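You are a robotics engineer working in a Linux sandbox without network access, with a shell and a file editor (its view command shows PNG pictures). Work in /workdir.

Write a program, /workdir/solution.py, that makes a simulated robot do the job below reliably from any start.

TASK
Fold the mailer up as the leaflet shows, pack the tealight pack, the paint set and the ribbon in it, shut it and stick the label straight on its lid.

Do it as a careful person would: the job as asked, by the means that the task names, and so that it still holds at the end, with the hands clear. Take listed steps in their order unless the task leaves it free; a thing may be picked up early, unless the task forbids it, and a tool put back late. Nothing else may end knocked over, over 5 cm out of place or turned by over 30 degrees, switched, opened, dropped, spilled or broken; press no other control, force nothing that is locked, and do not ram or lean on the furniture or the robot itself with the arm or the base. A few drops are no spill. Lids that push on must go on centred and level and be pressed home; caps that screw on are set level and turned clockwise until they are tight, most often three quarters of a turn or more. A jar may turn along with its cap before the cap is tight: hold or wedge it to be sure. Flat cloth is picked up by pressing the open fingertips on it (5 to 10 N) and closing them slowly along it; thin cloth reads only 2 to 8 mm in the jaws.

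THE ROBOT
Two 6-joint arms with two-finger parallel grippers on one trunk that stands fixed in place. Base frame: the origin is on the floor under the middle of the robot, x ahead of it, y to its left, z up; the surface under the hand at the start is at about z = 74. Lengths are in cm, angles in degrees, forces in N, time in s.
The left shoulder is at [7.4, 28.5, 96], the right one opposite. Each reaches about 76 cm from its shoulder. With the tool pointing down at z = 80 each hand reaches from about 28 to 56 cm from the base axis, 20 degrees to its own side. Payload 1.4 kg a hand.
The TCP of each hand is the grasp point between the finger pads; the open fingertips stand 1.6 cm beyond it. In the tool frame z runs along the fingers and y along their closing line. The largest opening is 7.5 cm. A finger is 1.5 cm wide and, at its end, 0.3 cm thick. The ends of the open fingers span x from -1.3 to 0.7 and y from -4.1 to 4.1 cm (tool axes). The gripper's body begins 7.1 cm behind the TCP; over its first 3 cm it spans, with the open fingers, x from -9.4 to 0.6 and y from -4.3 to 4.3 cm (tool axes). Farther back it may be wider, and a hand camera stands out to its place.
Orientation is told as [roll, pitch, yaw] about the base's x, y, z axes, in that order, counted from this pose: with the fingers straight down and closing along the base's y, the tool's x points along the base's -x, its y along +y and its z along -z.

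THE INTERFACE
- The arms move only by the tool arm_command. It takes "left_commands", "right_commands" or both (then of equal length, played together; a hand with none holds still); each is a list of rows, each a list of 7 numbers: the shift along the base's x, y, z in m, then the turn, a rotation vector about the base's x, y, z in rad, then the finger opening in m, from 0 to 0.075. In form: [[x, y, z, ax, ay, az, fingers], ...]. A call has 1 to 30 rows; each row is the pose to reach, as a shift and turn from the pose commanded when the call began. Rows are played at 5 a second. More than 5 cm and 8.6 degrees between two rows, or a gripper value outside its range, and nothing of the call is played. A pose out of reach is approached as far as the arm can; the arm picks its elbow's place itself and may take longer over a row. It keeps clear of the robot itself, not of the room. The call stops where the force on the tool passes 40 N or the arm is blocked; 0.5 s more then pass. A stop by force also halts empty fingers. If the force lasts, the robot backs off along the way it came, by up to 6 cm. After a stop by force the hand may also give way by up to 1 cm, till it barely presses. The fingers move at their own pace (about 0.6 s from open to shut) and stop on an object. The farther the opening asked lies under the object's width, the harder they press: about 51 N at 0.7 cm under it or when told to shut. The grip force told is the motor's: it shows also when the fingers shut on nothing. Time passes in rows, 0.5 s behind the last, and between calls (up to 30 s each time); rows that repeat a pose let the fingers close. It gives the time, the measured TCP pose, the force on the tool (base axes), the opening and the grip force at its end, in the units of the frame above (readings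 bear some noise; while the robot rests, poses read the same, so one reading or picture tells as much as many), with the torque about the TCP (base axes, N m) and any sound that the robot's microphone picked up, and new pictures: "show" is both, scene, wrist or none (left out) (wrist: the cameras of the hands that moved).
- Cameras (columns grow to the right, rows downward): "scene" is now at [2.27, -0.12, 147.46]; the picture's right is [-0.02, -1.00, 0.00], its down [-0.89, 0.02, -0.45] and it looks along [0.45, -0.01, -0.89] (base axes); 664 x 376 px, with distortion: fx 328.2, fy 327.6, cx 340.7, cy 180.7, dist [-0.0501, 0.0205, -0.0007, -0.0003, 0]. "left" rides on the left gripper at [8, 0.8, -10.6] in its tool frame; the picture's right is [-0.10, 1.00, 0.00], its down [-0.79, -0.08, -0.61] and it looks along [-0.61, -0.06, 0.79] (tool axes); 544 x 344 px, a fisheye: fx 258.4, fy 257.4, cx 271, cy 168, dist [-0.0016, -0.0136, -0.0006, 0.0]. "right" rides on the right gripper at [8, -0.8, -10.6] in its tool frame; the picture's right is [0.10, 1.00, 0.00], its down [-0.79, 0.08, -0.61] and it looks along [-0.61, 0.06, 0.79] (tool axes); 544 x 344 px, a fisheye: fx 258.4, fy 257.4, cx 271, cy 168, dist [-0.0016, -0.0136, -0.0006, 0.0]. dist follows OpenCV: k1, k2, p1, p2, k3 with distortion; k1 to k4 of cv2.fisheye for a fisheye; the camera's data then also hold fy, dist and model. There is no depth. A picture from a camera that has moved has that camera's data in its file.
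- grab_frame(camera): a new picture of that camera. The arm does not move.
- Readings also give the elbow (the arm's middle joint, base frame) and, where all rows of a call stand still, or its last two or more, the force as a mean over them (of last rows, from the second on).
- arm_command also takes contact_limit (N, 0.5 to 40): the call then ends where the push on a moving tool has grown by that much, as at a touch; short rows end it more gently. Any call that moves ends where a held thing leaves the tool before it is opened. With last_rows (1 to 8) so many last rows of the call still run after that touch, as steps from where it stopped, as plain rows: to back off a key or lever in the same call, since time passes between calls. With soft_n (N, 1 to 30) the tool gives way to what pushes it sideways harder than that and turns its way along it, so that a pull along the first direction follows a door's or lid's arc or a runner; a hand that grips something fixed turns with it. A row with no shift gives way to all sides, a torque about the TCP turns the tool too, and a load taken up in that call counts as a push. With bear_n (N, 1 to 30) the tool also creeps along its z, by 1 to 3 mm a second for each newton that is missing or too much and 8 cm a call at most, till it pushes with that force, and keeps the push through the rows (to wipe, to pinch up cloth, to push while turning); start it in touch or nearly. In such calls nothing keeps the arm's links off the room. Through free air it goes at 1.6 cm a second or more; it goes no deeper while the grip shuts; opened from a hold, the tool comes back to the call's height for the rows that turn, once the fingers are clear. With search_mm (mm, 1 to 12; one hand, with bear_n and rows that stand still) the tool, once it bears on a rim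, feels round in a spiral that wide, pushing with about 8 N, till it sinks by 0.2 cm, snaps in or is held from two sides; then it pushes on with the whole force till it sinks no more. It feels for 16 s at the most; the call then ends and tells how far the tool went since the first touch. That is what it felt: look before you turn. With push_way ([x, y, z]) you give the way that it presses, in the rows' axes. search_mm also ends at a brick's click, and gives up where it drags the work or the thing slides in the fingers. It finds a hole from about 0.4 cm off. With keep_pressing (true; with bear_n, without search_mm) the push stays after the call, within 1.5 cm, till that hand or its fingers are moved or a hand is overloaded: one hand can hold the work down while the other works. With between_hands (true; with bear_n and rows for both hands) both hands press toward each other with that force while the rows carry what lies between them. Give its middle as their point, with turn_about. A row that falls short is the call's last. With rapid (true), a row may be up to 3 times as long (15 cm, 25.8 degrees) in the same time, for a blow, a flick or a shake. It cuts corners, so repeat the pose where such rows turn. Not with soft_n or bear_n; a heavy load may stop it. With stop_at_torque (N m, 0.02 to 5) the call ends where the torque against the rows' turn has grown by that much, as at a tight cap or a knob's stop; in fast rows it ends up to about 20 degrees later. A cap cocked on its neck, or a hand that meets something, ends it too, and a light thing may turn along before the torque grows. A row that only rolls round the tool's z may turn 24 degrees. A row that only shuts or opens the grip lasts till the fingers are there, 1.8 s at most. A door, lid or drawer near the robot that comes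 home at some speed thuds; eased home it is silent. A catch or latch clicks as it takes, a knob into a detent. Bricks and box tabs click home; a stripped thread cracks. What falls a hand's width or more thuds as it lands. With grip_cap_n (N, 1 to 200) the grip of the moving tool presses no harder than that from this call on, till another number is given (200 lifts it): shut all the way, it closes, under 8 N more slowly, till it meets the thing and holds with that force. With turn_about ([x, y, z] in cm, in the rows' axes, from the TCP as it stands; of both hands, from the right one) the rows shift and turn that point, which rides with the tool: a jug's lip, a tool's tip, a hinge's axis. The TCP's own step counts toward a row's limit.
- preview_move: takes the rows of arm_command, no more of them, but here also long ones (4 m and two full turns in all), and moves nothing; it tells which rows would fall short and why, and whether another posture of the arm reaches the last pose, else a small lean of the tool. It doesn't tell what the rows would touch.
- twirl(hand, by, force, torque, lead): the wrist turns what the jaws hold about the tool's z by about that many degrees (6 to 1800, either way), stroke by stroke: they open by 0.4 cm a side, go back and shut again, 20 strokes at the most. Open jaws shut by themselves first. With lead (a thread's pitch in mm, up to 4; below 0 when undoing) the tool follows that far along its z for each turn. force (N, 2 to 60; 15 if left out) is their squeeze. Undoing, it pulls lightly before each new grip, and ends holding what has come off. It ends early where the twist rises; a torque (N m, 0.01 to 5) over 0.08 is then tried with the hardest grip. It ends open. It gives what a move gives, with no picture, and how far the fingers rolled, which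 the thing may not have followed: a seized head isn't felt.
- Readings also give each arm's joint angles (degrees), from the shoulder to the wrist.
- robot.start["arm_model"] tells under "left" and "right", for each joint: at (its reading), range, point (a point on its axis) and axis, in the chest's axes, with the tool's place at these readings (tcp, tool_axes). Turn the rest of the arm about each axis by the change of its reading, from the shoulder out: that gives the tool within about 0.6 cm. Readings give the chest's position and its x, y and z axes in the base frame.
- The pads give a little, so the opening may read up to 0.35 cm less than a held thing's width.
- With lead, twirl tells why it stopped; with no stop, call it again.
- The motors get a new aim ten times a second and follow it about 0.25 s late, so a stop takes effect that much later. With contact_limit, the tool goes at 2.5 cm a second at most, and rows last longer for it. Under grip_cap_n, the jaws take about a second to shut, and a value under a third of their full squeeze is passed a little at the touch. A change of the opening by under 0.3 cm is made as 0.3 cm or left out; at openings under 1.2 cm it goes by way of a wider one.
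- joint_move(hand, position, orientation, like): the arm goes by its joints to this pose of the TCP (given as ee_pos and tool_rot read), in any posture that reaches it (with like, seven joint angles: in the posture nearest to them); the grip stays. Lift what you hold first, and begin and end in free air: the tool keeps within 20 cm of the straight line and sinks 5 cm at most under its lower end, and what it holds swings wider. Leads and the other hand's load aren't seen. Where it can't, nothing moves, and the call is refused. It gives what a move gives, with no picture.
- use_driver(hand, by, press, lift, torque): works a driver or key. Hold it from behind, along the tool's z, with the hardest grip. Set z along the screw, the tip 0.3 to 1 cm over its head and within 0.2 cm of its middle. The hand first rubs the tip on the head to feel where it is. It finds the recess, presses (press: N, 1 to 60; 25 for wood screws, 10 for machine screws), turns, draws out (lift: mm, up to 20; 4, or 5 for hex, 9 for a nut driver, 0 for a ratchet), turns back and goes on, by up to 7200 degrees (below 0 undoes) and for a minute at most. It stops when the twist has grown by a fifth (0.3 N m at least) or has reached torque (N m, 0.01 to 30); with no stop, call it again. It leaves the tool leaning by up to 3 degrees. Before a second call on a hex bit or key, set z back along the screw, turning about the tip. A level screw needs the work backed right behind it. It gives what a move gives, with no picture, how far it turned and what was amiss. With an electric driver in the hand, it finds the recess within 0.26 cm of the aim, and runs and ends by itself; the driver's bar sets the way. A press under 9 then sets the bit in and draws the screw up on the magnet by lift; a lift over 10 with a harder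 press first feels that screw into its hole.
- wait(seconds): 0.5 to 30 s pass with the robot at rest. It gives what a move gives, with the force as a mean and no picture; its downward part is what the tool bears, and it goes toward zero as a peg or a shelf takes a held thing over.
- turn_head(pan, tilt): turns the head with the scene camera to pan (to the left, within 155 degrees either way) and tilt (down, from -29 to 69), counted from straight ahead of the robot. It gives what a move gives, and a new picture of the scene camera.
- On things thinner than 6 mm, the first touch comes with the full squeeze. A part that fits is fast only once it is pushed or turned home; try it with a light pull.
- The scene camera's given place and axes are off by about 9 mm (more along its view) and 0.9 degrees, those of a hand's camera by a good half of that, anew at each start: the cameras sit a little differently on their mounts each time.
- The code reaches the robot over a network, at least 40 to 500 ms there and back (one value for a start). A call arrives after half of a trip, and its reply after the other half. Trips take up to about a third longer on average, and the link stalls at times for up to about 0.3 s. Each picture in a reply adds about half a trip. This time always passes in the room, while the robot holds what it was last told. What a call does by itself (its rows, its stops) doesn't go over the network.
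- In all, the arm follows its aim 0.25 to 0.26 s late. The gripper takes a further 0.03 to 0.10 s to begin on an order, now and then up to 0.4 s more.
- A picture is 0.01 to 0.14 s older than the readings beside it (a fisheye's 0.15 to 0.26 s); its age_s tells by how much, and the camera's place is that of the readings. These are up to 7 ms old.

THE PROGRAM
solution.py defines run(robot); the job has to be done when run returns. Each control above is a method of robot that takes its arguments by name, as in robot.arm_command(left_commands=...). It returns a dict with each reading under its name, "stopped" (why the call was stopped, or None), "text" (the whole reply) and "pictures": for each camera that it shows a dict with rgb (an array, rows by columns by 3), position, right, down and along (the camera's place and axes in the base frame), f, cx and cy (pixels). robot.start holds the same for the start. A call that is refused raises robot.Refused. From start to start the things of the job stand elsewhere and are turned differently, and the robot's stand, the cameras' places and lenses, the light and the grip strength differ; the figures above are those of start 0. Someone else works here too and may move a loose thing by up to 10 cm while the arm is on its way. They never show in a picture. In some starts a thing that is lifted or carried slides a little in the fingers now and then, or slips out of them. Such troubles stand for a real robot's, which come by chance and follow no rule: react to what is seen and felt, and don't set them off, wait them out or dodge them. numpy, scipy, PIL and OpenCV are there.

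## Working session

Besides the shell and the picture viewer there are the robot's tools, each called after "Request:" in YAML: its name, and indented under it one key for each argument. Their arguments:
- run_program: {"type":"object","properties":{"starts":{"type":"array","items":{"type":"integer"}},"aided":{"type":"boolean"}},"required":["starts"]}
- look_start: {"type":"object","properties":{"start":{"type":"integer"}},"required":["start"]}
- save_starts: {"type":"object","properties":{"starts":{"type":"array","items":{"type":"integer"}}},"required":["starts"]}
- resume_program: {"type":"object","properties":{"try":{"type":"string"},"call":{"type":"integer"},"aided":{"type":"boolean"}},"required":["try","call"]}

Start 0 reads:
time_s: 0.0
left_ee_pos: [27.21, 3.04, 95.77]
left_tool_rot: [-0.1, -0.5, -0.2]
left_wrist_force: [0.4, -0.4, 0.8]
left_torque: [0.01, 0.03, 0.01]
left_grip_width: 7.5
left_grip_force: 0.1
left_joint angles: [46.6, 21.8, 0.0, 83.5, 74.3, 90.3, 46.5]
left_elbow: [14.09, 21.41, 120.49]
right_ee_pos: [33.21, -21.16, 98.25]
right_tool_rot: [0.4, 0.1, 0.1]
right_wrist_force: [0.8, -0.6, -0.6]
right_torque: [-0.05, 0.03, 0.02]
right_grip_width: 7.5
right_grip_force: 0.1
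right_joint angles: [15.4, 12.2, 0.0, 90.4, 77.3, 89.6, 15.3]
right_elbow: [13.3, -27.99, 121.79]
chest position: [0.02, -0.01, 96.0]
chest axes: [[1.0, 0.0, 0.0], [0.0, 1.0, 0.0], [0.0, 0.0, 1.0]]
head pan, tilt: [-1.0, 63.2]
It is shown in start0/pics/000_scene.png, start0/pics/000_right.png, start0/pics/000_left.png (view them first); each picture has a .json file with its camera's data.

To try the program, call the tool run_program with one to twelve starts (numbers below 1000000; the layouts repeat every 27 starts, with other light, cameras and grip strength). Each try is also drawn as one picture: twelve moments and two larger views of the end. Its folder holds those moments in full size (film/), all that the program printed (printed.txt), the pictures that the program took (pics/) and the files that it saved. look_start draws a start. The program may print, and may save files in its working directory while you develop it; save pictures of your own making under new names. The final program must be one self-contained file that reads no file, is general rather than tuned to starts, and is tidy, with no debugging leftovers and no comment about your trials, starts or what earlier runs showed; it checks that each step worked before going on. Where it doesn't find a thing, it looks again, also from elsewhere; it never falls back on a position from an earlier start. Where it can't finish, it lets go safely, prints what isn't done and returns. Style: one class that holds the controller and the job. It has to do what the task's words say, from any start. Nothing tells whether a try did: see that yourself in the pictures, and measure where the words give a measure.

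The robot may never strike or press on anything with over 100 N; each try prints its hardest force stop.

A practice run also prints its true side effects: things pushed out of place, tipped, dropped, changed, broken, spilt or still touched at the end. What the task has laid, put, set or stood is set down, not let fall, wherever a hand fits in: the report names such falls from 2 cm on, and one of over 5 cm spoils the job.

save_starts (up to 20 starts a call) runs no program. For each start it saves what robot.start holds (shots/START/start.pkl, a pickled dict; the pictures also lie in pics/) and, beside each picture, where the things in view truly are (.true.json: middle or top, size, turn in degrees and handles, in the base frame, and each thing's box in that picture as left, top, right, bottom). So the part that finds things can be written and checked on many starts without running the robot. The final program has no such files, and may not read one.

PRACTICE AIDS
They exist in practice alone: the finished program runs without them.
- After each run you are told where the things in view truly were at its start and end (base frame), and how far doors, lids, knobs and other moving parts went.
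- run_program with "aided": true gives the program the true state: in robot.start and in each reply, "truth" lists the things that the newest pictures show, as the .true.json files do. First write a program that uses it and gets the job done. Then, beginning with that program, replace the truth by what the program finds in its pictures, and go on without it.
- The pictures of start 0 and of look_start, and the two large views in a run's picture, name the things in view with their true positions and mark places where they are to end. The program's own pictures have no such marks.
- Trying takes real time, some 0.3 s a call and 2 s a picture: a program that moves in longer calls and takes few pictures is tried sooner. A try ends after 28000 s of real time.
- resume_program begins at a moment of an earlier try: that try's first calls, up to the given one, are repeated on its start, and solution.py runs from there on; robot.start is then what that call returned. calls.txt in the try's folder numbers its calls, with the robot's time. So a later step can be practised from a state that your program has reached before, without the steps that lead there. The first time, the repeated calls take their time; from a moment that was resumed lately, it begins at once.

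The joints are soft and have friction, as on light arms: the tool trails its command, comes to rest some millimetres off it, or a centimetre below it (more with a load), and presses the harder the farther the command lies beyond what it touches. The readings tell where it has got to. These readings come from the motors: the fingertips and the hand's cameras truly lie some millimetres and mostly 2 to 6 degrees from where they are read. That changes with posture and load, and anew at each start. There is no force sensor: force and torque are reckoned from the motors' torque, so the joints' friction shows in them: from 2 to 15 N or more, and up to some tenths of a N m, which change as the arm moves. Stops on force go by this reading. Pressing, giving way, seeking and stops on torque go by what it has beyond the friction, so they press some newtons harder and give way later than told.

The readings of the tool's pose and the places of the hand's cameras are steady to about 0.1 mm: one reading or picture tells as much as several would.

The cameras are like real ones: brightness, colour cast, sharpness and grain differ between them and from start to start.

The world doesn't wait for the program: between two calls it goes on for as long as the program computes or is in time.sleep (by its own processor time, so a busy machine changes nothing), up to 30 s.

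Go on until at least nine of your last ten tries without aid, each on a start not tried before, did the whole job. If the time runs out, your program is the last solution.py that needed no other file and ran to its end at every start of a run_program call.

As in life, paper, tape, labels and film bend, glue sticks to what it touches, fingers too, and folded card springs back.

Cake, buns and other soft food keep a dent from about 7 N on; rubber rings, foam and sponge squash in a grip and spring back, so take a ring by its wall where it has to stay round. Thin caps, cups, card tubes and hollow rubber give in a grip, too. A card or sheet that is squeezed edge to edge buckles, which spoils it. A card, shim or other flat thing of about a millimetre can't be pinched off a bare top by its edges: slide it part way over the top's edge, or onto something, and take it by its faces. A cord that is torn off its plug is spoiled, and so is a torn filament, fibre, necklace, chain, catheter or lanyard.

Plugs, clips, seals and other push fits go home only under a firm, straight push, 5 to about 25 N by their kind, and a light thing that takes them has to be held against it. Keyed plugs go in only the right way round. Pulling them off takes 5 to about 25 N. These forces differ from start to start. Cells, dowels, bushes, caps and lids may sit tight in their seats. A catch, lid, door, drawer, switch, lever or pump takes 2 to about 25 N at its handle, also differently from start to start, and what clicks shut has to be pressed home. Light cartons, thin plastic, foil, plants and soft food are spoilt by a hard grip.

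```bash
cd /workdir; ls -laR . | head -50; cat start0/pics/*.json; nproc; free -g; python3 -c "import cv2, numpy, scipy, sys; print(cv2.__version__, numpy.__version__, scipy.__version__, sys.version)"
```

```text
.:
total 16
drwxr-xr-x  4 agent agent 4096 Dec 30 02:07 .
drwxr-xr-x 22 root  root  4096 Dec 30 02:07 ..
drwxr-xr-x  2 agent agent 4096 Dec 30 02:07 pics
drwxr-xr-x  3 agent agent 4096 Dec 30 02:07 start0

./pics:
total 8
drwxr-xr-x 2 agent agent 4096 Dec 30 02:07 .
drwxr-xr-x 4 agent agent 4096 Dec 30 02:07 ..

./start0:
total 12
drwxr-xr-x 3 agent agent 4096 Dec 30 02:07 .
drwxr-xr-x 4 agent agent 4096 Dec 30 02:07 ..
drwxr-xr-x 2 agent agent 4096 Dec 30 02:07 pics

./start0/pics:
total 940
drwxr-xr-x 2 agent agent   4096 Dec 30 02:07 .
drwxr-xr-x 3 agent agent   4096 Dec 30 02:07 ..
-rw-r--r-- 1 agent agent    272 Jan  1  1970 000_left.json
-rw-r--r-- 1 agent agent 304091 Jan  1  1970 000_left.png
-rw-r--r-- 1 agent agent    272 Jan  1  1970 000_right.json
-rw-r--r-- 1 agent agent 253494 Jan  1  1970 000_right.png
-rw-r--r-- 1 agent agent    275 Jan  1  1970 000_scene.json
-rw-r--r-- 1 agent agent 378426 Jan  1  1970 000_scene.png
{"position": [19.14, 3.83, 106.37], "right": [0.1009, 0.9949, -0.0011], "down": [0.7819, -0.0787, 0.6184], "along": [0.6151, -0.0633, -0.7859], "f": 258.4, "cx": 271.0, "cy": 168.0, "fy": 257.4, "dist": [-0.0016, -0.0136, -0.0006, 0.0], "model": "fisheye", "age_s": 0.252}{"position": [25.37, -22.08, 108.89], "right": [-0.0982, 0.9951, 0.0066], "down": [0.7885, 0.0737, 0.6107], "along": [0.6072, 0.0651, -0.7919], "f": 258.4, "cx": 271.0, "cy": 168.0, "fy": 257.4, "dist": [-0.0016, -0.0136, -0.0006, 0.0], "model": "fisheye", "age_s": 0.182}{"position": [2.27, -0.12, 147.46], "right": [-0.0172, -0.9999, 0.0], "down": [-0.8924, 0.0154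, -0.451], "along": [0.4509, -0.0078, -0.8925], "f": 328.2, "cx": 340.7, "cy": 180.7, "fy": 327.6, "dist": [-0.0501, 0.0205, -0.0007, -0.0003, 0], "model": "radial", "age_s": 0.043}2
               total        used        free      shared  buff/cache   available
Mem:               3           0           3           0           0           3
Swap:              0           0           0
4.12.0 2.3.5 1.16.1 3.13.15 (main, Aug  5 2026, 12:25:43) [GCC 15.3.0]
```

View /workdir/start0/pics/000_scene.png

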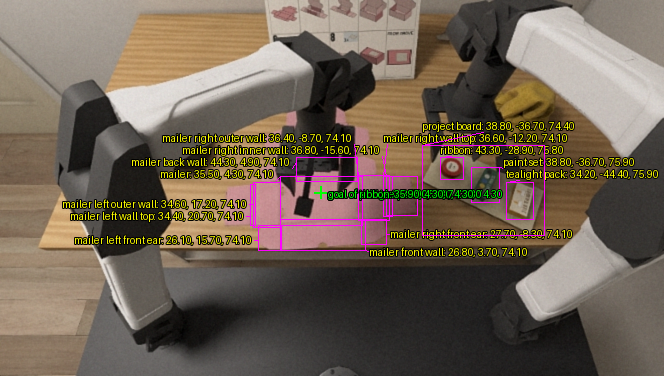

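View /workdir/start0/pics/000_right.png

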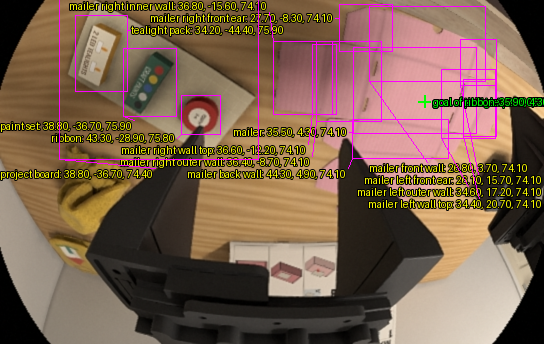

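View /workdir/start0/pics/000_left.png

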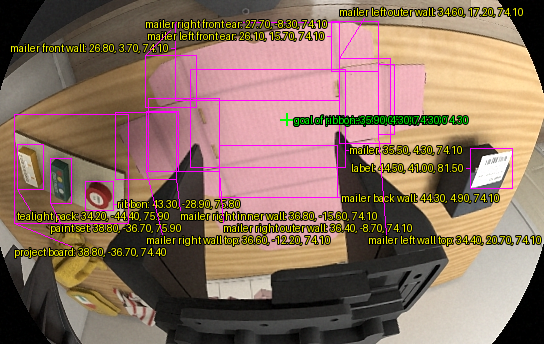

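Request:
save_starts:
  starts: [0,1,2,3,4,5,6,7,8,9,10,11,12,13,14,15,16,17,18,19]

```text
shots/0: start.pkl, pics/000_scene.true.json, pics/000_right.true.json, pics/000_left.true.json
shots/1: start.pkl, pics/000_scene.true.json, pics/000_right.true.json, pics/000_left.true.json
shots/2: start.pkl, pics/000_scene.true.json, pics/000_right.true.json, pics/000_left.true.json
shots/3: start.pkl, pics/000_scene.true.json, pics/000_right.true.json, pics/000_left.true.json
shots/4: start.pkl, pics/000_scene.true.json, pics/000_right.true.json, pics/000_left.true.json
shots/5: start.pkl, pics/000_scene.true.json, pics/000_right.true.json, pics/000_left.true.json
shots/6: start.pkl, pics/000_scene.true.json, pics/000_right.true.json, pics/000_left.true.json
shots/7: start.pkl, pics/000_scene.true.json, pics/000_right.true.json, pics/000_left.true.json
shots/8: start.pkl, pics/000_scene.true.json, pics/000_right.true.json, pics/000_left.true.json
shots/9: start.pkl, pics/000_scene.true.json, pics/000_right.true.json, pics/000_left.true.json
shots/10: start.pkl, pics/000_scene.true.json, pics/000_right.true.json, pics/000_left.true.json
shots/11: start.pkl, pics/000_scene.true.json, pics/000_right.true.json, pics/000_left.true.json
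shots/12: start.pkl, pics/000_scene.true.json, pics/000_right.true.json, pics/000_left.true.json
shots/13: start.pkl, pics/000_scene.true.json, pics/000_right.true.json, pics/000_left.true.json
shots/14: start.pkl, pics/000_scene.true.json, pics/000_right.true.json, pics/000_left.true.json
shots/15: start.pkl, pics/000_scene.true.json, pics/000_right.true.json, pics/000_left.true.json
shots/16: start.pkl, pics/000_scene.true.json, pics/000_right.true.json, pics/000_left.true.json
shots/17: start.pkl, pics/000_scene.true.json, pics/000_right.true.json, pics/000_left.true.json
shots/18: start.pkl, pics/000_scene.true.json, pics/000_right.true.json, pics/000_left.true.json
shots/19: start.pkl, pics/000_scene.true.json, pics/000_right.true.json, pics/000_left.true.json
```

```bash
cd /workdir; ls shots shots/0 shots/0/pics; for f in shots/0/pics/*.true.json; do echo $f; cat $f; echo; done; python3 -c "
import pickle
d=pickle.load(open('shots/0/start.pkl','rb'))
for k,v in d.items():
    if k=='pictures':
        for c,p in v.items(): print(c,{kk:(vv if kk!='rgb' else vv.shape) for kk,vv in p.items()})
    else: print(k,v)
"
```

```text
shots:
0
1
10
11
12
13
14
15
16
17
18
19
2
3
4
5
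6
7
8
9

shots/0:
pics
start.pkl

shots/0/pics:
000_left.json
000_left.png
000_left.true.json
000_right.json
000_right.png
000_right.true.json
000_scene.json
000_scene.png
000_scene.true.json
shots/0/pics/000_left.true.json
{"time_s": 0.0, "things": [{"name": "mailer", "centre": [35.5, 4.3, 74.1], "size": [19.6, 11.3, 0.3], "yaw": -86.0, "tilt": 0, "foot_top_z": [74.0, 74.3], "box": [190, 69, 345, 167]}, {"name": "tealight pack", "centre": [34.2, -44.4, 75.9], "size": [8.2, 4.2, 2.0], "yaw": -28.0, "tilt": 0, "foot_top_z": [74.9, 76.9], "box": [17, 144, 43, 189]}, {"name": "mailer inside", "top": [35.9, 4.3, 74.3], "size": [15.2, 8.6], "yaw": -86.0}, {"name": "paint set", "centre": [38.8, -36.7, 75.9], "size": [8.8, 3.2, 2.0], "yaw": -35.0, "tilt": 0, "foot_top_z": [74.9, 76.9], "box": [50, 158, 71, 203]}, {"name": "ribbon", "centre": [43.3, -28.9, 75.8], "size": [5.2, 5.2, 1.8], "yaw": -31.0, "tilt": 0, "foot_top_z": [74.9, 76.7], "box": [85, 181, 113, 210]}, {"name": "label", "centre": [44.5, 41.0, 81.5], "size": [9.0, 6.6, 0.0], "yaw": -90.0, "tilt": 0, "foot_top_z": [81.5, 81.6], "box": [470, 148, 512, 188]}, {"name": "mailer front wall", "centre": [26.8, 3.7, 74.1], "moves": "turns", "axis": [-0.07, 1.0, 0.0], "pivot": [29.9, 3.9, 74.1], "now": 0.0, "shut_open": [90.0, 0.0], "box": [175, 22, 339, 100]}, {"name": "mailer left front ear", "centre": [26.1, 15.7, 74.1], "handles": [[26.3, 17.6, 74.1]], "moves": "turns", "axis": [1.0, 0.07, 0.0], "pivot": [26.0, 13.1, 74.1], "now": -0.0, "shut_open": [90.0, 0.0], "box": [331, 21, 378, 71]}, {"name": "mailer right front ear", "centre": [27.7, -8.3, 74.1], "handles": [[28.2, -10.2, 74.1]], "moves": "turns", "axis": [-1.0, -0.07, 0.0], "pivot": [27.3, -5.8, 74.1], "now": -0.0, "shut_open": [90.0, 0.0], "box": [145, 55, 196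, 107]}, {"name": "mailer right inner wall", "centre": [36.8, -15.6, 74.1], "handles": [[37.0, -17.9, 74.1]], "moves": "turns", "axis": [-1.0, -0.07, 0.0], "pivot": [36.6, -12.5, 74.1], "now": 0.0, "shut_open": [90.0, 0.0], "box": [115, 112, 176, 179]}, {"name": "mailer right wall top", "centre": [36.6, -12.2, 74.1], "moves": "turns", "axis": [-1.0, -0.07, 0.0], "pivot": [36.6, -11.8, 74.1], "now": 0.0, "shut_open": [90.0, 0.0], "box": [146, 111, 178, 171]}, {"name": "mailer left outer wall", "centre": [34.6, 17.2, 74.1], "moves": "turns", "axis": [1.0, 0.07, 0.0], "pivot": [34.9, 14.1, 74.1], "now": -0.0, "shut_open": [90.0, 0.0], "box": [339, 58, 390, 143]}, {"name": "mailer right outer wall", "centre": [36.4, -8.7, 74.1], "moves": "turns", "axis": [-1.0, -0.07, 0.0], "pivot": [36.2, -5.5, 74.1], "now": -0.0, "shut_open": [90.0, 0.0], "box": [148, 98, 219, 171]}, {"name": "mailer back wall", "centre": [44.3, 4.9, 74.1], "moves": "turns", "axis": [0.07, -1.0, 0.0], "pivot": [41.1, 4.6, 74.1], "now": -0.0, "shut_open": [90.0, 0.0], "box": [219, 145, 337, 197]}, {"name": "mailer left wall top", "centre": [34.4, 20.7, 74.1], "moves": "turns", "axis": [1.0, 0.07, 0.0], "pivot": [34.4, 20.4, 74.1], "now": 0.0, "shut_open": [90.0, 0.0], "box": [378, 64, 394, 134]}, {"name": "project board", "centre": [38.8, -36.7, 74.4], "size": [13.0, 28.0, 0.9], "yaw": -31.0, "tilt": 0, "foot_top_z": [74.0, 74.9], "box": [14, 114, 128, 223]}]}
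shots/0/pics/000_right.true.json
{"time_s": 0.0, "things": [{"name": "mailer", "centre": [35.5, 4.3, 74.1], "size": [19.6, 11.3, 0.3], "yaw": -86.0, "tilt": 0, "foot_top_z": [74.0, 74.3], "box": [353, 47, 476, 133]}, {"name": "tealight pack", "centre": [34.2, -44.4, 75.9], "size": [8.2, 4.2, 2.0], "yaw": -28.0, "tilt": 0, "foot_top_z": [74.9, 76.9], "box": [75, 15, 127, 91]}, {"name": "mailer inside", "top": [35.9, 4.3, 74.3], "size": [15.2, 8.6], "yaw": -86.0}, {"name": "paint set", "centre": [38.8, -36.7, 75.9], "size": [8.8, 3.2, 2.0], "yaw": -35.0, "tilt": 0, "foot_top_z": [74.9, 76.9], "box": [123, 48, 176, 116]}, {"name": "ribbon", "centre": [43.3, -28.9, 75.8], "size": [5.2, 5.2, 1.8], "yaw": -31.0, "tilt": 0, "foot_top_z": [74.9, 76.7], "box": [181, 95, 220, 134]}, {"name": "label", "centre": [44.5, 41.0, 81.5], "size": [9.0, 6.6, 0.0], "yaw": -90.0, "tilt": 0, "foot_top_z": [81.5, 81.6]}, {"name": "mailer front wall", "centre": [26.8, 3.7, 74.1], "moves": "turns", "axis": [-0.07, 1.0, 0.0], "pivot": [29.9, 3.9, 74.1], "now": 0.0, "shut_open": [90.0, 0.0], "box": [369, 6, 485, 81]}, {"name": "mailer left front ear", "centre": [26.1, 15.7, 74.1], "handles": [[26.3, 17.6, 74.1]], "moves": "turns", "axis": [1.0, 0.07, 0.0], "pivot": [26.0, 13.1, 74.1], "now": -0.0, "shut_open": [90.0, 0.0], "box": [460, 39, 496, 85]}, {"name": "mailer right front ear", "centre": [27.7, -8.3, 74.1], "handles": [[28.2, -10.2, 74.1]], "moves": "turns", "axis": [-1.0, -0.07, 0.0], "pivot": [27.3, -5.8, 74.1], "now": -0.0, "shut_open": [90.0, 0.0], "box": [339, 4, 392, 51]}, {"name": "mailer right inner wall", "centre": [36.8, -15.6, 74.1], "handles": [[37.0, -17.9, 74.1]], "moves": "turns", "axis": [-1.0, -0.07, 0.0], "pivot": [36.6, -12.5, 74.1], "now": 0.0, "shut_open": [90.0, 0.0], "box":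 [273, 41, 332, 114]}, {"name": "mailer right wall top", "centre": [36.6, -12.2, 74.1], "moves": "turns", "axis": [-1.0, -0.07, 0.0], "pivot": [36.6, -11.8, 74.1], "now": 0.0, "shut_open": [90.0, 0.0], "box": [312, 44, 336, 114]}, {"name": "mailer left outer wall", "centre": [34.6, 17.2, 74.1], "moves": "turns", "axis": [1.0, 0.07, 0.0], "pivot": [34.9, 14.1, 74.1], "now": -0.0, "shut_open": [90.0, 0.0], "box": [441, 69, 495, 138]}, {"name": "mailer right outer wall", "centre": [36.4, -8.7, 74.1], "moves": "turns", "axis": [-1.0, -0.07, 0.0], "pivot": [36.2, -5.5, 74.1], "now": -0.0, "shut_open": [90.0, 0.0], "box": [316, 41, 381, 121]}, {"name": "mailer back wall", "centre": [44.3, 4.9, 74.1], "moves": "turns", "axis": [0.07, -1.0, 0.0], "pivot": [41.1, 4.6, 74.1], "now": -0.0, "shut_open": [90.0, 0.0], "box": [352, 119, 448, 158]}, {"name": "mailer left wall top", "centre": [34.4, 20.7, 74.1], "moves": "turns", "axis": [1.0, 0.07, 0.0], "pivot": [34.4, 20.4, 74.1], "now": 0.0, "shut_open": [90.0, 0.0], "box": [463, 79, 496, 136]}, {"name": "project board", "centre": [38.8, -36.7, 74.4], "size": [13.0, 28.0, 0.9], "yaw": -31.0, "tilt": 0, "foot_top_z": [74.0, 74.9], "box": [59, -30, 258, 159]}]}
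shots/0/pics/000_scene.true.json
{"time_s": 0.0, "things": [{"name": "mailer", "centre": [35.5, 4.3, 74.1], "size": [19.6, 11.3, 0.3], "yaw": -86.0, "tilt": 0, "foot_top_z": [74.0, 74.3], "box": [280, 176, 362, 225]}, {"name": "tealight pack", "centre": [34.2, -44.4, 75.9], "size": [8.2, 4.2, 2.0], "yaw": -28.0, "tilt": 0, "foot_top_z": [74.9, 76.9], "box": [506, 182, 533, 219]}, {"name": "mailer inside", "top": [35.9, 4.3, 74.3], "size": [15.2, 8.6], "yaw": -86.0}, {"name": "paint set", "centre": [38.8, -36.7, 75.9], "size": [8.8, 3.2, 2.0], "yaw": -35.0, "tilt": 0, "foot_top_z": [74.9, 76.9], "box": [471, 167, 499, 202]}, {"name": "ribbon", "centre": [43.3, -28.9, 75.8], "size": [5.2, 5.2, 1.8], "yaw": -31.0, "tilt": 0, "foot_top_z": [74.9, 76.7], "box": [440, 157, 463, 179]}, {"name": "label", "centre": [44.5, 41.0, 81.5], "size": [9.0, 6.6, 0.0], "yaw": -90.0, "tilt": 0, "foot_top_z": [81.5, 81.6]}, {"name": "mailer front wall", "centre": [26.8, 3.7, 74.1], "moves": "turns", "axis": [-0.07, 1.0, 0.0], "pivot": [29.9, 3.9, 74.1], "now": 0.0, "shut_open": [90.0, 0.0], "box": [280, 219, 365, 250]}, {"name": "mailer left front ear", "centre": [26.1, 15.7, 74.1], "handles": [[26.3, 17.6, 74.1]], "moves": "turns", "axis": [1.0, 0.07, 0.0], "pivot": [26.0, 13.1, 74.1], "now": -0.0, "shut_open": [90.0, 0.0], "box": [258, 225, 281, 250]}, {"name": "mailer right front ear", "centre": [27.7, -8.3, 74.1], "handles": [[28.2, -10.2, 74.1]], "moves": "turns", "axis": [-1.0, -0.07, 0.0], "pivot": [27.3, -5.8, 74.1], "now": -0.0, "shut_open": [90.0, 0.0], "box": [361, 219, 386, 244]}, {"name": "mailer right inner wall", "centre": [36.8, -15.6, 74.1], "handles": [[37.0, -17.9, 74.1]], "moves": "turns", "axis": [-1.0, -0.07, 0.0], "pivot": [36.6, -12.5, 74.1], "now": 0.0, "shut_open":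 [90.0, 0.0], "box": [386, 176, 417, 215]}, {"name": "mailer right wall top", "centre": [36.6, -12.2, 74.1], "moves": "turns", "axis": [-1.0, -0.07, 0.0], "pivot": [36.6, -11.8, 74.1], "now": 0.0, "shut_open": [90.0, 0.0], "box": [383, 176, 392, 216]}, {"name": "mailer left outer wall", "centre": [34.6, 17.2, 74.1], "moves": "turns", "axis": [1.0, 0.07, 0.0], "pivot": [34.9, 14.1, 74.1], "now": -0.0, "shut_open": [90.0, 0.0], "box": [253, 182, 280, 227]}, {"name": "mailer right outer wall", "centre": [36.4, -8.7, 74.1], "moves": "turns", "axis": [-1.0, -0.07, 0.0], "pivot": [36.2, -5.5, 74.1], "now": -0.0, "shut_open": [90.0, 0.0], "box": [358, 175, 389, 220]}, {"name": "mailer back wall", "centre": [44.3, 4.9, 74.1], "moves": "turns", "axis": [0.07, -1.0, 0.0], "pivot": [41.1, 4.6, 74.1], "now": -0.0, "shut_open": [90.0, 0.0], "box": [296, 157, 357, 181]}, {"name": "mailer left wall top", "centre": [34.4, 20.7, 74.1], "moves": "turns", "axis": [1.0, 0.07, 0.0], "pivot": [34.4, 20.4, 74.1], "now": 0.0, "shut_open": [90.0, 0.0], "box": [250, 184, 255, 225]}, {"name": "project board", "centre": [38.8, -36.7, 74.4], "size": [13.0, 28.0, 0.9], "yaw": -31.0, "tilt": 0, "foot_top_z": [74.0, 74.9], "box": [422, 145, 544, 235]}]}
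stopped None
text time_s: 0.0
left_ee_pos: [27.21, 3.04, 95.77]
left_tool_rot: [-0.1, -0.5, -0.2]
left_wrist_force: [0.4, -0.4, 0.8]
left_torque: [0.01, 0.03, 0.01]
left_grip_width: 7.5
left_grip_force: 0.1
left_joint angles: [46.6, 21.8, 0.0, 83.5, 74.3, 90.3, 46.5]
left_elbow: [14.09, 21.41, 120.49]
right_ee_pos: [33.21, -21.16, 98.25]
right_tool_rot: [0.4, 0.1, 0.1]
right_wrist_force: [0.8, -0.6, -0.6]
right_torque: [-0.05, 0.03, 0.02]
right_grip_width: 7.5
right_grip_force: 0.1
right_joint angles: [15.4, 12.2, 0.0, 90.4, 77.3, 89.6, 15.3]
right_elbow: [13.3, -27.99, 121.79]
chest position: [0.02, -0.01, 96.0]
chest axes: [[1.0, 0.0, 0.0], [0.0, 1.0, 0.0], [0.0, 0.0, 1.0]]
head pan, tilt: [-1.0, 63.2]
time_s 0.0
left_ee_pos [27.21, 3.04, 95.77]
left_tool_rot [-0.1, -0.5, -0.2]
left_wrist_force [0.4, -0.4, 0.8]
left_torque [0.01, 0.03, 0.01]
left_grip_width 7.5
left_grip_force 0.1
left_joint angles [46.6, 21.8, 0.0, 83.5, 74.3, 90.3, 46.5]
left_elbow [14.09, 21.41, 120.49]
right_ee_pos [33.21, -21.16, 98.25]
right_tool_rot [0.4, 0.1, 0.1]
right_wrist_force [0.8, -0.6, -0.6]
right_torque [-0.05, 0.03, 0.02]
right_grip_width 7.5
right_grip_force 0.1
right_joint angles [15.4, 12.2, 0.0, 90.4, 77.3, 89.6, 15.3]
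right_elbow [13.3, -27.99, 121.79]
chest position [0.02, -0.01, 96.0]
chest axes [[1.0, 0.0, 0.0], [0.0, 1.0, 0.0], [0.0, 0.0, 1.0]]
head pan, tilt [-1.0, 63.2]
scene {'position': array([ 2.2700e+00, -1.2000e-01,  1.4746e+02]), 'right': array([-0.0172, -0.9999,  0.    ]), 'down': array([-0.8924,  0.0154, -0.451 ]), 'along': array([ 0.4509, -0.0078, -0.8925]), 'f': 328.2, 'cx': 340.7, 'cy': 180.7, 'fy': 327.6, 'dist': array([-0.0501,  0.0205, -0.0007, -0.0003,  0.    ]), 'model': 'radial', 'age_s': 0.043, 'rgb': (376, 664, 3)}
right {'position': array([ 25.37, -22.08, 108.89]), 'right': array([-0.0982,  0.9951,  0.0066]), 'down': array([0.7885, 0.0737, 0.6107]), 'along': array([ 0.6072,  0.0651, -0.7919]), 'f': 258.4, 'cx': 271.0, 'cy': 168.0, 'fy': 257.4, 'dist': array([-0.0016, -0.0136, -0.0006,  0.    ]), 'model': 'fisheye', 'age_s': 0.182, 'rgb': (344, 544, 3)}
left {'position': array([ 19.14,   3.83, 106.37]), 'right': array([ 0.1009,  0.9949, -0.0011]), 'down': array([ 0.7819, -0.0787,  0.6184]), 'along': array([ 0.6151, -0.0633, -0.7859]), 'f': 258.4, 'cx': 271.0, 'cy': 168.0, 'fy': 257.4, 'dist': array([-0.0016, -0.0136, -0.0006,  0.    ]), 'model': 'fisheye', 'age_s': 0.252, 'rgb': (344, 544, 3)}
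arm_model {'left': {'at': [46.63, 21.8, 0.0, 83.47, 74.33, 90.33, 46.46], 'range': [[-148.0, 173.0], [-88.0, 118.0], [0.0, 0.0], [2.0, 175.0], [-88.0, 88.0], [2.0, 178.0], [-118.0, 118.0]], 'point': [[6.0, 30.0, -4.09], [7.37, 28.54, 0.0], [7.37, 28.54, 0.0], [14.1, 21.42, 24.51], [31.42, 3.09, 23.85], [34.17, 0.18, 16.48], [31.49, 3.05, 12.92]], 'axis': [[0.0, 0.0, -1.0], [0.7269, 0.6867, 0.0], [0.0, 0.0, 0.0], [0.7269, 0.6867, 0.0], [0.7269, 0.6867, 0.0], [0.6867, -0.7269, 0.007], [-0.009, 0.0011, 1.0]], 'slides': [False, False, False, False, False, False, False], 'tcp': [27.21, 3.05, -0.22], 'tool_axes': [[-1.0, 0.0028, -0.009], [0.0028, 1.0, -0.001], [0.009, -0.0011, -1.0]]}, 'right': {'at': [15.4, 12.22, 0.0, 90.45, 77.29, 89.57, 15.34], 'range': [[-148.0, 173.0], [-88.0, 118.0], [0.0, 0.0], [2.0, 175.0], [-88.0, 88.0], [2.0, 178.0], [-118.0, 118.0]], 'point': [[6.0, -30.0, -4.09], [7.93, -29.47, 0.0], [7.93, -29.47, 0.0], [13.32, -27.98, 25.8], [37.63, -21.28, 26.28], [41.44, -20.24, 18.88], [37.63, -21.26, 15.35]], 'axis': [[0.0, 0.0, 1.0], [-0.2656, 0.9641, 0.0], [0.0, 0.0, 0.0], [-0.2656, 0.9641, 0.0], [-0.2656, 0.9641, 0.0], [-0.9641, -0.2656, -0.0006], [-0.0014, 0.0074, -1.0]], 'slides': [False, False, False, False, False, False, False], 'tcp': [33.21, -21.17, 2.26], 'tool_axes': [[-1.0, -0.0011, 0.0014], [-0.0011, 1.0, 0.0074], [-0.0014, 0.0074, -1.0]]}}
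```

Request:
save_starts:
  starts: [20,21,22,23,24,25,26]

```text
shots/20: start.pkl, pics/000_scene.true.json, pics/000_right.true.json, pics/000_left.true.json
shots/21: start.pkl, pics/000_scene.true.json, pics/000_right.true.json, pics/000_left.true.json
shots/22: start.pkl, pics/000_scene.true.json, pics/000_right.true.json, pics/000_left.true.json
shots/23: start.pkl, pics/000_scene.true.json, pics/000_right.true.json, pics/000_left.true.json
shots/24: start.pkl, pics/000_scene.true.json, pics/000_right.true.json, pics/000_left.true.json
shots/25: start.pkl, pics/000_scene.true.json, pics/000_right.true.json, pics/000_left.true.json
shots/26: start.pkl, pics/000_scene.true.json, pics/000_right.true.json, pics/000_left.true.json
```

```bash
cd /workdir; mkdir -p view; cat > mont.py <<'EOF'
import sys, numpy as np
from PIL import Image, ImageDraw
def mont(files, out, cols=3, scale=1.0, labels=None):
    ims=[Image.open(f).convert('RGB') if isinstance(f,str) else Image.fromarray(f) for f in files]
    ims=[i.resize((int(i.width*scale),int(i.height*scale)),Image.LANCZOS) for i in ims]
    w=max(i.width for i in ims);h=max(i.height for i in ims)
    rows=(len(ims)+cols-1)//cols
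    M=Image.new('RGB',(w*cols,h*rows))
    for k,i in enumerate(ims):
        M.paste(i,((k%cols)*w,(k//cols)*h))
        lab=labels[k] if labels else (files[k] if isinstance(files[k],str) else str(k))
        d=ImageDraw.Draw(M); d.text(((k%cols)*w+3,(k//cols)*h+3),lab[-40:],fill=(255,255,0))
    M.save(out)
if __name__=='__main__':
    mont(sys.argv[4:],sys.argv[1],int(sys.argv[2]),float(sys.argv[3]))
EOF
python3 mont.py view/a.png 3 1 $(for i in 0 1 2 3 4 5 6 7 8 9 10 11; do echo shots/$i/pics/000_scene.png; done)
python3 mont.py view/b.png 3 1 $(for i in 12 13 14 15 16 17 18 19 20 21 22 23; do echo shots/$i/pics/000_scene.png; done)
python3 - <<'EOF'
import json,pickle
for s in range(27):
    T={}
    for c in ['scene','left','right']:
        for t in json.load(open(f'shots/{s}/pics/000_{c}.true.json'))['things']: T[t['name']]=t
    d=pickle.load(open(f'shots/{s}/start.pkl','rb'))
    print(s,d['left_ee_pos'],d['right_ee_pos'],d['head pan, tilt'])
    for n,t in T.items():
        if 'moves' in t: continue
        print('   ',n,t.get('centre',t.get('top')),t['size'],t['yaw'])
EOF
```

```text
0 [27.21, 3.04, 95.77] [33.21, -21.16, 98.25] [-1.0, 63.2]
    mailer [35.5, 4.3, 74.1] [19.6, 11.3, 0.3] -86.0
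    tealight pack [34.2, -44.4, 75.9] [8.2, 4.2, 2.0] -28.0
    mailer inside [35.9, 4.3, 74.3] [15.2, 8.6] -86.0
    paint set [38.8, -36.7, 75.9] [8.8, 3.2, 2.0] -35.0
    ribbon [43.3, -28.9, 75.8] [5.2, 5.2, 1.8] -31.0
    label [44.5, 41.0, 81.5] [9.0, 6.6, 0.0] -90.0
    project board [38.8, -36.7, 74.4] [13.0, 28.0, 0.9] -31.0
1 [26.97, 4.82, 100.19] [24.11, -59.83, 95.85] [-2.7, 67.5]
    mailer [35.9, -2.0, 74.1] [19.6, 11.3, 0.3] -92.0
    tealight pack [41.2, -49.8, 75.9] [8.2, 4.2, 2.0] 4.0
    mailer inside [36.3, -2.0, 74.3] [15.2, 8.6] -92.0
    paint set [40.9, -40.8, 75.9] [8.8, 3.2, 2.0] -3.0
    ribbon [40.7, -31.8, 75.8] [5.2, 5.2, 1.8] 1.0
    label [44.5, 36.0, 81.5] [9.0, 6.6, 0.0] -90.0
    project board [40.9, -40.8, 74.4] [13.0, 28.0, 0.9] 1.0
2 [27.29, -2.29, 95.88] [19.95, -62.39, 95.81] [6.5, 67.6]
    mailer [42.1, -15.1, 74.1] [19.6, 11.3, 0.3] -64.0
    tealight pack [37.3, -41.8, 75.9] [8.2, 4.2, 2.0] -108.0
    mailer inside [42.4, -14.9, 74.3] [15.2, 8.6] -64.0
    paint set [45.7, -45.0, 75.9] [8.8, 3.2, 2.0] -115.0
    ribbon [54.1, -48.1, 75.8] [5.2, 5.2, 1.8] -111.0
    label [49.5, 26.0, 81.5] [9.0, 6.6, 0.0] -90.0
    project board [45.7, -45.0, 74.4] [13.0, 28.0, 0.9] -111.0
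3 [27.31, 1.51, 95.79] [28.32, -27.64, 103.2] [2.0, 58.8]
    mailer [40.9, -13.1, 74.1] [19.6, 11.3, 0.3] -109.0
    tealight pack [53.2, -40.7, 75.9] [8.2, 4.2, 2.0] 104.0
    mailer inside [41.3, -13.2, 74.3] [15.2, 8.6] -109.0
    paint set [44.3, -42.4, 75.9] [8.8, 3.2, 2.0] 97.0
    ribbon [35.5, -44.1, 75.8] [5.2, 5.2, 1.8] 101.0
    label [49.5, 31.0, 81.5] [9.0, 6.6, 0.0] -90.0
4 [26.65, 5.62, 100.03] [32.68, -22.13, 95.7] [-5.7, 55.2]
    mailer [34.2, 2.3, 74.1] [19.6, 11.3, 0.3] -89.0
    tealight pack [30.3, -36.1, 75.9] [8.2, 4.2, 2.0] -77.0
    mailer inside [34.6, 2.3, 74.3] [15.2, 8.6] -89.0
    paint set [39.2, -34.6, 75.9] [8.8, 3.2, 2.0] -84.0
    ribbon [48.1, -33.1, 75.8] [5.2, 5.2, 1.8] -80.0
    label [39.5, 36.0, 81.5] [9.0, 6.6, 0.0] -90.0
    project board [39.2, -34.6, 74.4] [13.0, 28.0, 0.9] -80.0
5 [26.74, 6.0, 95.75] [21.18, -51.48, 102.7] [6.0, 53.3]
    mailer [42.6, -3.6, 74.1] [19.6, 11.3, 0.3] -86.0
    tealight pack [42.2, -40.5, 75.9] [8.2, 4.2, 2.0] -73.0
    mailer inside [43.0, -3.6, 74.3] [15.2, 8.6] -86.0
    paint set [50.9, -38.3, 75.9] [8.8, 3.2, 2.0] -80.0
    ribbon [59.6, -36.1, 75.8] [5.2, 5.2, 1.8] -76.0
    label [54.5, 31.0, 81.5] [9.0, 6.6, 0.0] -90.0
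6 [32.13, 9.5, 95.71] [34.61, -18.99, 95.73] [3.1, 63.2]
    mailer [35.7, 2.1, 74.1] [19.6, 11.3, 0.3] -117.0
    tealight pack [39.4, -42.3, 75.9] [8.2, 4.2, 2.0] -12.0
    mailer inside [36.0, 2.0, 74.3] [15.2, 8.6] -117.0
    paint set [41.8, -33.6, 75.9] [8.8, 3.2, 2.0] -19.0
    ribbon [44.2, -24.9, 75.8] [5.2, 5.2, 1.8] -15.0
    label [44.5, 41.0, 81.5] [9.0, 6.6, 0.0] -90.0
    project board [41.8, -33.6, 74.4] [13.0, 28.0, 0.9] -15.0
7 [27.31, 1.53, 95.82] [19.58, -52.01, 98.96] [-2.8, 61.9]
    mailer [33.3, -5.3, 74.1] [19.6, 11.3, 0.3] -104.0
    tealight pack [56.0, -35.9, 75.9] [8.2, 4.2, 2.0] 107.0
    mailer inside [33.7, -5.4, 74.3] [15.2, 8.6] -104.0
    paint set [47.3, -38.0, 75.9] [8.8, 3.2, 2.0] 100.0
    ribbon [38.6, -40.1, 75.8] [5.2, 5.2, 1.8] 104.0
    label [39.5, 31.0, 81.5] [9.0, 6.6, 0.0] -90.0
8 [27.36, 0.85, 95.8] [34.35, -29.9, 95.7] [0.0, 61.4]
    mailer [32.1, -5.1, 74.1] [19.6, 11.3, 0.3] -88.0
    tealight pack [39.2, -41.3, 75.9] [8.2, 4.2, 2.0] -61.0
    mailer inside [32.5, -5.1, 74.3] [15.2, 8.6] -88.0
    paint set [47.3, -37.4, 75.9] [8.8, 3.2, 2.0] -68.0
    ribbon [55.4, -33.5, 75.8] [5.2, 5.2, 1.8] -64.0
    label [39.5, 36.0, 81.5] [9.0, 6.6, 0.0] -90.0
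9 [26.12, 7.87, 101.59] [29.18, -56.05, 95.8] [-5.5, 58.5]
    mailer [40.0, 1.7, 74.1] [19.6, 11.3, 0.3] -66.0
    tealight pack [63.8, -29.8, 75.9] [8.2, 4.2, 2.0] 107.0
    mailer inside [40.3, 1.8, 74.3] [15.2, 8.6] -66.0
    paint set [55.1, -32.1, 75.9] [8.8, 3.2, 2.0] 100.0
    ribbon [46.4, -34.3, 75.8] [5.2, 5.2, 1.8] 104.0
    label [49.5, 41.0, 81.5] [9.0, 6.6, 0.0] -90.0
10 [27.38, 0.77, 95.8] [36.55, -32.61, 95.66] [-8.2, 62.5]
    mailer [34.2, -3.4, 74.1] [19.6, 11.3, 0.3] -89.0
    tealight pack [47.0, -41.6, 75.9] [8.2, 4.2, 2.0] 89.0
    mailer inside [34.6, -3.4, 74.3] [15.2, 8.6] -89.0
    paint set [38.0, -40.9, 75.9] [8.8, 3.2, 2.0] 82.0
    ribbon [29.0, -40.2, 75.8] [5.2, 5.2, 1.8] 86.0
    label [39.3, 32.1, 81.5] [9.0, 6.6, 0.0] -88.0
    project board [38.0, -40.9, 74.4] [13.0, 28.0, 0.9] 86.0
11 [30.54, 13.11, 97.9] [34.01, -20.01, 95.72] [11.9, 61.1]
    mailer [38.8, 7.5, 74.1] [19.6, 11.3, 0.3] -89.0
    tealight pack [36.1, -25.5, 75.9] [8.2, 4.2, 2.0] -112.0
    mailer inside [39.2, 7.5, 74.3] [15.2, 8.6] -89.0
    paint set [44.3, -29.3, 75.9] [8.8, 3.2, 2.0] -119.0
    ribbon [52.5, -33.1, 75.8] [5.2, 5.2, 1.8] -115.0
    label [44.5, 46.0, 81.5] [9.0, 6.6, 0.0] -90.0
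    project board [44.3, -29.3, 74.4] [13.0, 28.0, 0.9] -115.0
12 [26.9, 5.07, 95.74] [20.2, -51.92, 99.91] [-8.6, 59.1]
    mailer [43.9, -8.3, 74.1] [19.6, 11.3, 0.3] -98.0
    tealight pack [45.6, -47.3, 75.9] [8.2, 4.2, 2.0] -38.0
    mailer inside [44.3, -8.3, 74.3] [15.2, 8.6] -98.0
    paint set [51.6, -40.5, 75.9] [8.8, 3.2, 2.0] -45.0
    ribbon [57.5, -33.7, 75.8] [5.2, 5.2, 1.8] -41.0
    label [49.5, 36.0, 81.5] [9.0, 6.6, 0.0] -90.0
13 [32.45, 8.09, 95.69] [21.97, -50.34, 101.13] [-0.4, 54.9]
    mailer [46.1, -4.3, 74.1] [19.6, 11.3, 0.3] -62.0
    tealight pack [59.0, -33.1, 75.9] [8.2, 4.2, 2.0] -121.0
    mailer inside [46.4, -4.1, 74.3] [15.2, 8.6] -62.0
    paint set [66.4, -38.2, 75.9] [8.8, 3.2, 2.0] -128.0
    ribbon [73.8, -43.3, 75.8] [5.2, 5.2, 1.8] -125.0
    label [54.5, 36.0, 81.5] [9.0, 6.6, 0.0] -90.0
14 [30.92, 12.11, 98.52] [26.52, -45.9, 99.92] [7.9, 64.8]
    mailer [32.1, 11.3, 74.1] [19.6, 11.3, 0.3] -100.0
    tealight pack [30.1, -22.8, 75.9] [8.2, 4.2, 2.0] -103.0
    mailer inside [32.5, 11.2, 74.3] [15.2, 8.6] -100.0
    paint set [38.7, -25.3, 75.9] [8.8, 3.2, 2.0] -110.0
    ribbon [47.4, -27.7, 75.8] [5.2, 5.2, 1.8] -106.0
    label [39.5, 46.0, 81.5] [9.0, 6.6, 0.0] -90.0
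15 [27.25, 2.32, 95.8] [29.69, -25.97, 95.69] [-10.3, 59.2]
    mailer [45.8, -2.8, 74.1] [19.6, 11.3, 0.3] -69.0
    tealight pack [57.5, -34.1, 75.9] [8.2, 4.2, 2.0] 160.0
    mailer inside [46.2, -2.7, 74.3] [15.2, 8.6] -69.0
    paint set [54.0, -42.4, 75.9] [8.8, 3.2, 2.0] 153.0
    ribbon [50.6, -50.8, 75.8] [5.2, 5.2, 1.8] 157.0
    label [54.5, 36.0, 81.5] [9.0, 6.6, 0.0] -90.0
16 [27.38, 1.37, 95.78] [31.11, -24.16, 101.74] [-6.9, 66.5]
    mailer [33.9, -1.7, 74.1] [19.6, 11.3, 0.3] -78.0
    tealight pack [29.7, -47.9, 75.9] [8.2, 4.2, 2.0] -9.0
    mailer inside [34.3, -1.7, 74.3] [15.2, 8.6] -78.0
    paint set [31.5, -39.1, 75.9] [8.8, 3.2, 2.0] -16.0
    ribbon [33.3, -30.3, 75.8] [5.2, 5.2, 1.8] -12.0
    label [39.2, 37.9, 81.5] [9.0, 6.6, 0.0] -86.0
17 [32.37, 7.96, 95.74] [23.55, -49.73, 98.09] [13.0, 54.7]
    mailer [44.5, -2.9, 74.1] [19.6, 11.3, 0.3] -84.0
    tealight pack [48.4, -34.4, 75.9] [8.2, 4.2, 2.0] -59.0
    mailer inside [44.9, -2.8, 74.3] [15.2, 8.6] -84.0
    paint set [56.3, -30.2, 75.9] [8.8, 3.2, 2.0] -66.0
    ribbon [64.2, -25.9, 75.8] [5.2, 5.2, 1.8] -62.0
    label [54.5, 41.0, 81.5] [9.0, 6.6, 0.0] -90.0
18 [31.49, 10.7, 95.75] [25.12, -47.95, 95.64] [10.6, 68.8]
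    mailer [32.9, 9.2, 74.1] [19.6, 11.3, 0.3] -99.0
    tealight pack [52.1, -23.0, 75.9] [8.2, 4.2, 2.0] 163.0
    mailer inside [33.3, 9.1, 74.3] [15.2, 8.6] -99.0
    paint set [49.1, -31.5, 75.9] [8.8, 3.2, 2.0] 156.0
    ribbon [46.1, -39.9, 75.8] [5.2, 5.2, 1.8] 160.0
    label [44.5, 46.0, 81.5] [9.0, 6.6, 0.0] -90.0
19 [27.35, -0.81, 95.84] [32.22, -41.65, 95.7] [-15.9, 62.9]
    mailer [32.4, -11.7, 74.1] [19.6, 11.3, 0.3] -71.0
    tealight pack [30.7, -48.8, 75.9] [8.2, 4.2, 2.0] -56.0
    mailer inside [32.8, -11.6, 74.3] [15.2, 8.6] -71.0
    paint set [38.4, -44.1, 75.9] [8.8, 3.2, 2.0] -63.0
    ribbon [46.1, -39.4, 75.8] [5.2, 5.2, 1.8] -59.0
    label [39.2, 31.0, 81.5] [9.0, 6.6, 0.0] -88.0
    project board [38.4, -44.1, 74.4] [13.0, 28.0, 0.9] -59.0
20 [27.22, 2.34, 95.82] [22.6, -60.56, 95.9] [5.4, 52.6]
    mailer [42.3, -8.4, 74.1] [19.6, 11.3, 0.3] -112.0
    tealight pack [59.2, -42.9, 75.9] [8.2, 4.2, 2.0] 106.0
    mailer inside [42.7, -8.6, 74.3] [15.2, 8.6] -112.0
    paint set [50.4, -45.0, 75.9] [8.8, 3.2, 2.0] 99.0
    ribbon [41.7, -47.1, 75.8] [5.2, 5.2, 1.8] 103.0
    label [49.5, 31.0, 81.5] [9.0, 6.6, 0.0] -90.0
21 [35.26, 17.91, 95.75] [31.86, -53.05, 95.9] [1.0, 58.5]
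    mailer [42.9, 12.0, 74.1] [19.6, 11.3, 0.3] -108.0
    tealight pack [48.7, -39.5, 75.9] [8.2, 4.2, 2.0] -9.0
    mailer inside [43.3, 11.9, 74.3] [15.2, 8.6] -108.0
    paint set [50.5, -30.6, 75.9] [8.8, 3.2, 2.0] -16.0
    ribbon [52.3, -21.8, 75.8] [5.2, 5.2, 1.8] -12.0
    label [49.5, 46.0, 81.5] [9.0, 6.6, 0.0] -90.0
22 [27.24, 2.78, 95.78] [21.93, -50.36, 100.32] [-1.8, 58.0]
    mailer [35.7, -5.8, 74.1] [19.6, 11.3, 0.3] -96.0
    tealight pack [65.2, -32.5, 75.9] [8.2, 4.2, 2.0] 87.0
    mailer inside [36.1, -5.8, 74.3] [15.2, 8.6] -96.0
    paint set [56.2, -31.5, 75.9] [8.8, 3.2, 2.0] 80.0
    ribbon [47.3, -30.5, 75.8] [5.2, 5.2, 1.8] 84.0
    label [44.5, 36.0, 81.5] [9.0, 6.6, 0.0] -90.0
23 [26.97, 5.05, 98.4] [23.48, -49.24, 98.58] [1.5, 61.3]
    mailer [38.7, 3.9, 74.1] [19.6, 11.3, 0.3] -107.0
    tealight pack [48.5, -42.9, 75.9] [8.2, 4.2, 2.0] 15.0
    mailer inside [39.1, 3.8, 74.3] [15.2, 8.6] -107.0
    paint set [46.6, -34.1, 75.9] [8.8, 3.2, 2.0] 8.0
    ribbon [44.7, -25.3, 75.8] [5.2, 5.2, 1.8] 12.0
    label [49.2, 42.8, 81.5] [9.0, 6.6, 0.0] -87.0
24 [35.71, 16.51, 95.74] [25.51, -9.38, 100.86] [5.4, 61.7]
    mailer [36.1, 16.5, 74.1] [19.6, 11.3, 0.3] -82.0
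    tealight pack [39.1, -14.9, 75.9] [8.2, 4.2, 2.0] -171.0
    mailer inside [36.5, 16.6, 74.3] [15.2, 8.6] -82.0
    paint set [40.1, -23.8, 75.9] [8.8, 3.2, 2.0] -178.0
    ribbon [41.1, -32.7, 75.8] [5.2, 5.2, 1.8] -174.0
    label [44.5, 46.0, 81.5] [9.0, 6.6, 0.0] -90.0
25 [32.33, 7.73, 95.79] [25.17, -10.25, 101.5] [7.4, 61.6]
    mailer [32.3, 7.5, 74.1] [19.6, 11.3, 0.3] -101.0
    tealight pack [51.6, -28.2, 75.9] [8.2, 4.2, 2.0] 91.0
    mailer inside [32.6, 7.4, 74.3] [15.2, 8.6] -101.0
    paint set [42.7, -27.9, 75.9] [8.8, 3.2, 2.0] 84.0
    ribbon [33.7, -27.6, 75.8] [5.2, 5.2, 1.8] 88.0
    label [39.5, 41.0, 81.5] [9.0, 6.6, 0.0] -90.0
26 [30.89, 37.11, 95.57] [18.03, -52.9, 98.48] [-8.8, 47.1]
    mailer [45.2, -8.2, 74.1] [19.6, 11.3, 0.3] -67.0
    tealight pack [49.0, -57.4, 75.9] [8.2, 4.2, 2.0] 6.0
    mailer inside [45.6, -8.0, 74.3] [15.2, 8.6] -67.0
    paint set [48.6, -48.4, 75.9] [8.8, 3.2, 2.0] -1.0
    ribbon [48.2, -39.4, 75.8] [5.2, 5.2, 1.8] 3.0
    label [54.5, 26.0, 81.5] [9.0, 6.6, 0.0] -90.0
    label feeder [59.5, 26.0, 77.7] [12.0, 11.8, 7.5] -90.0
    project board [48.6, -48.4, 74.4] [13.0, 28.0, 0.9] 3.0
```

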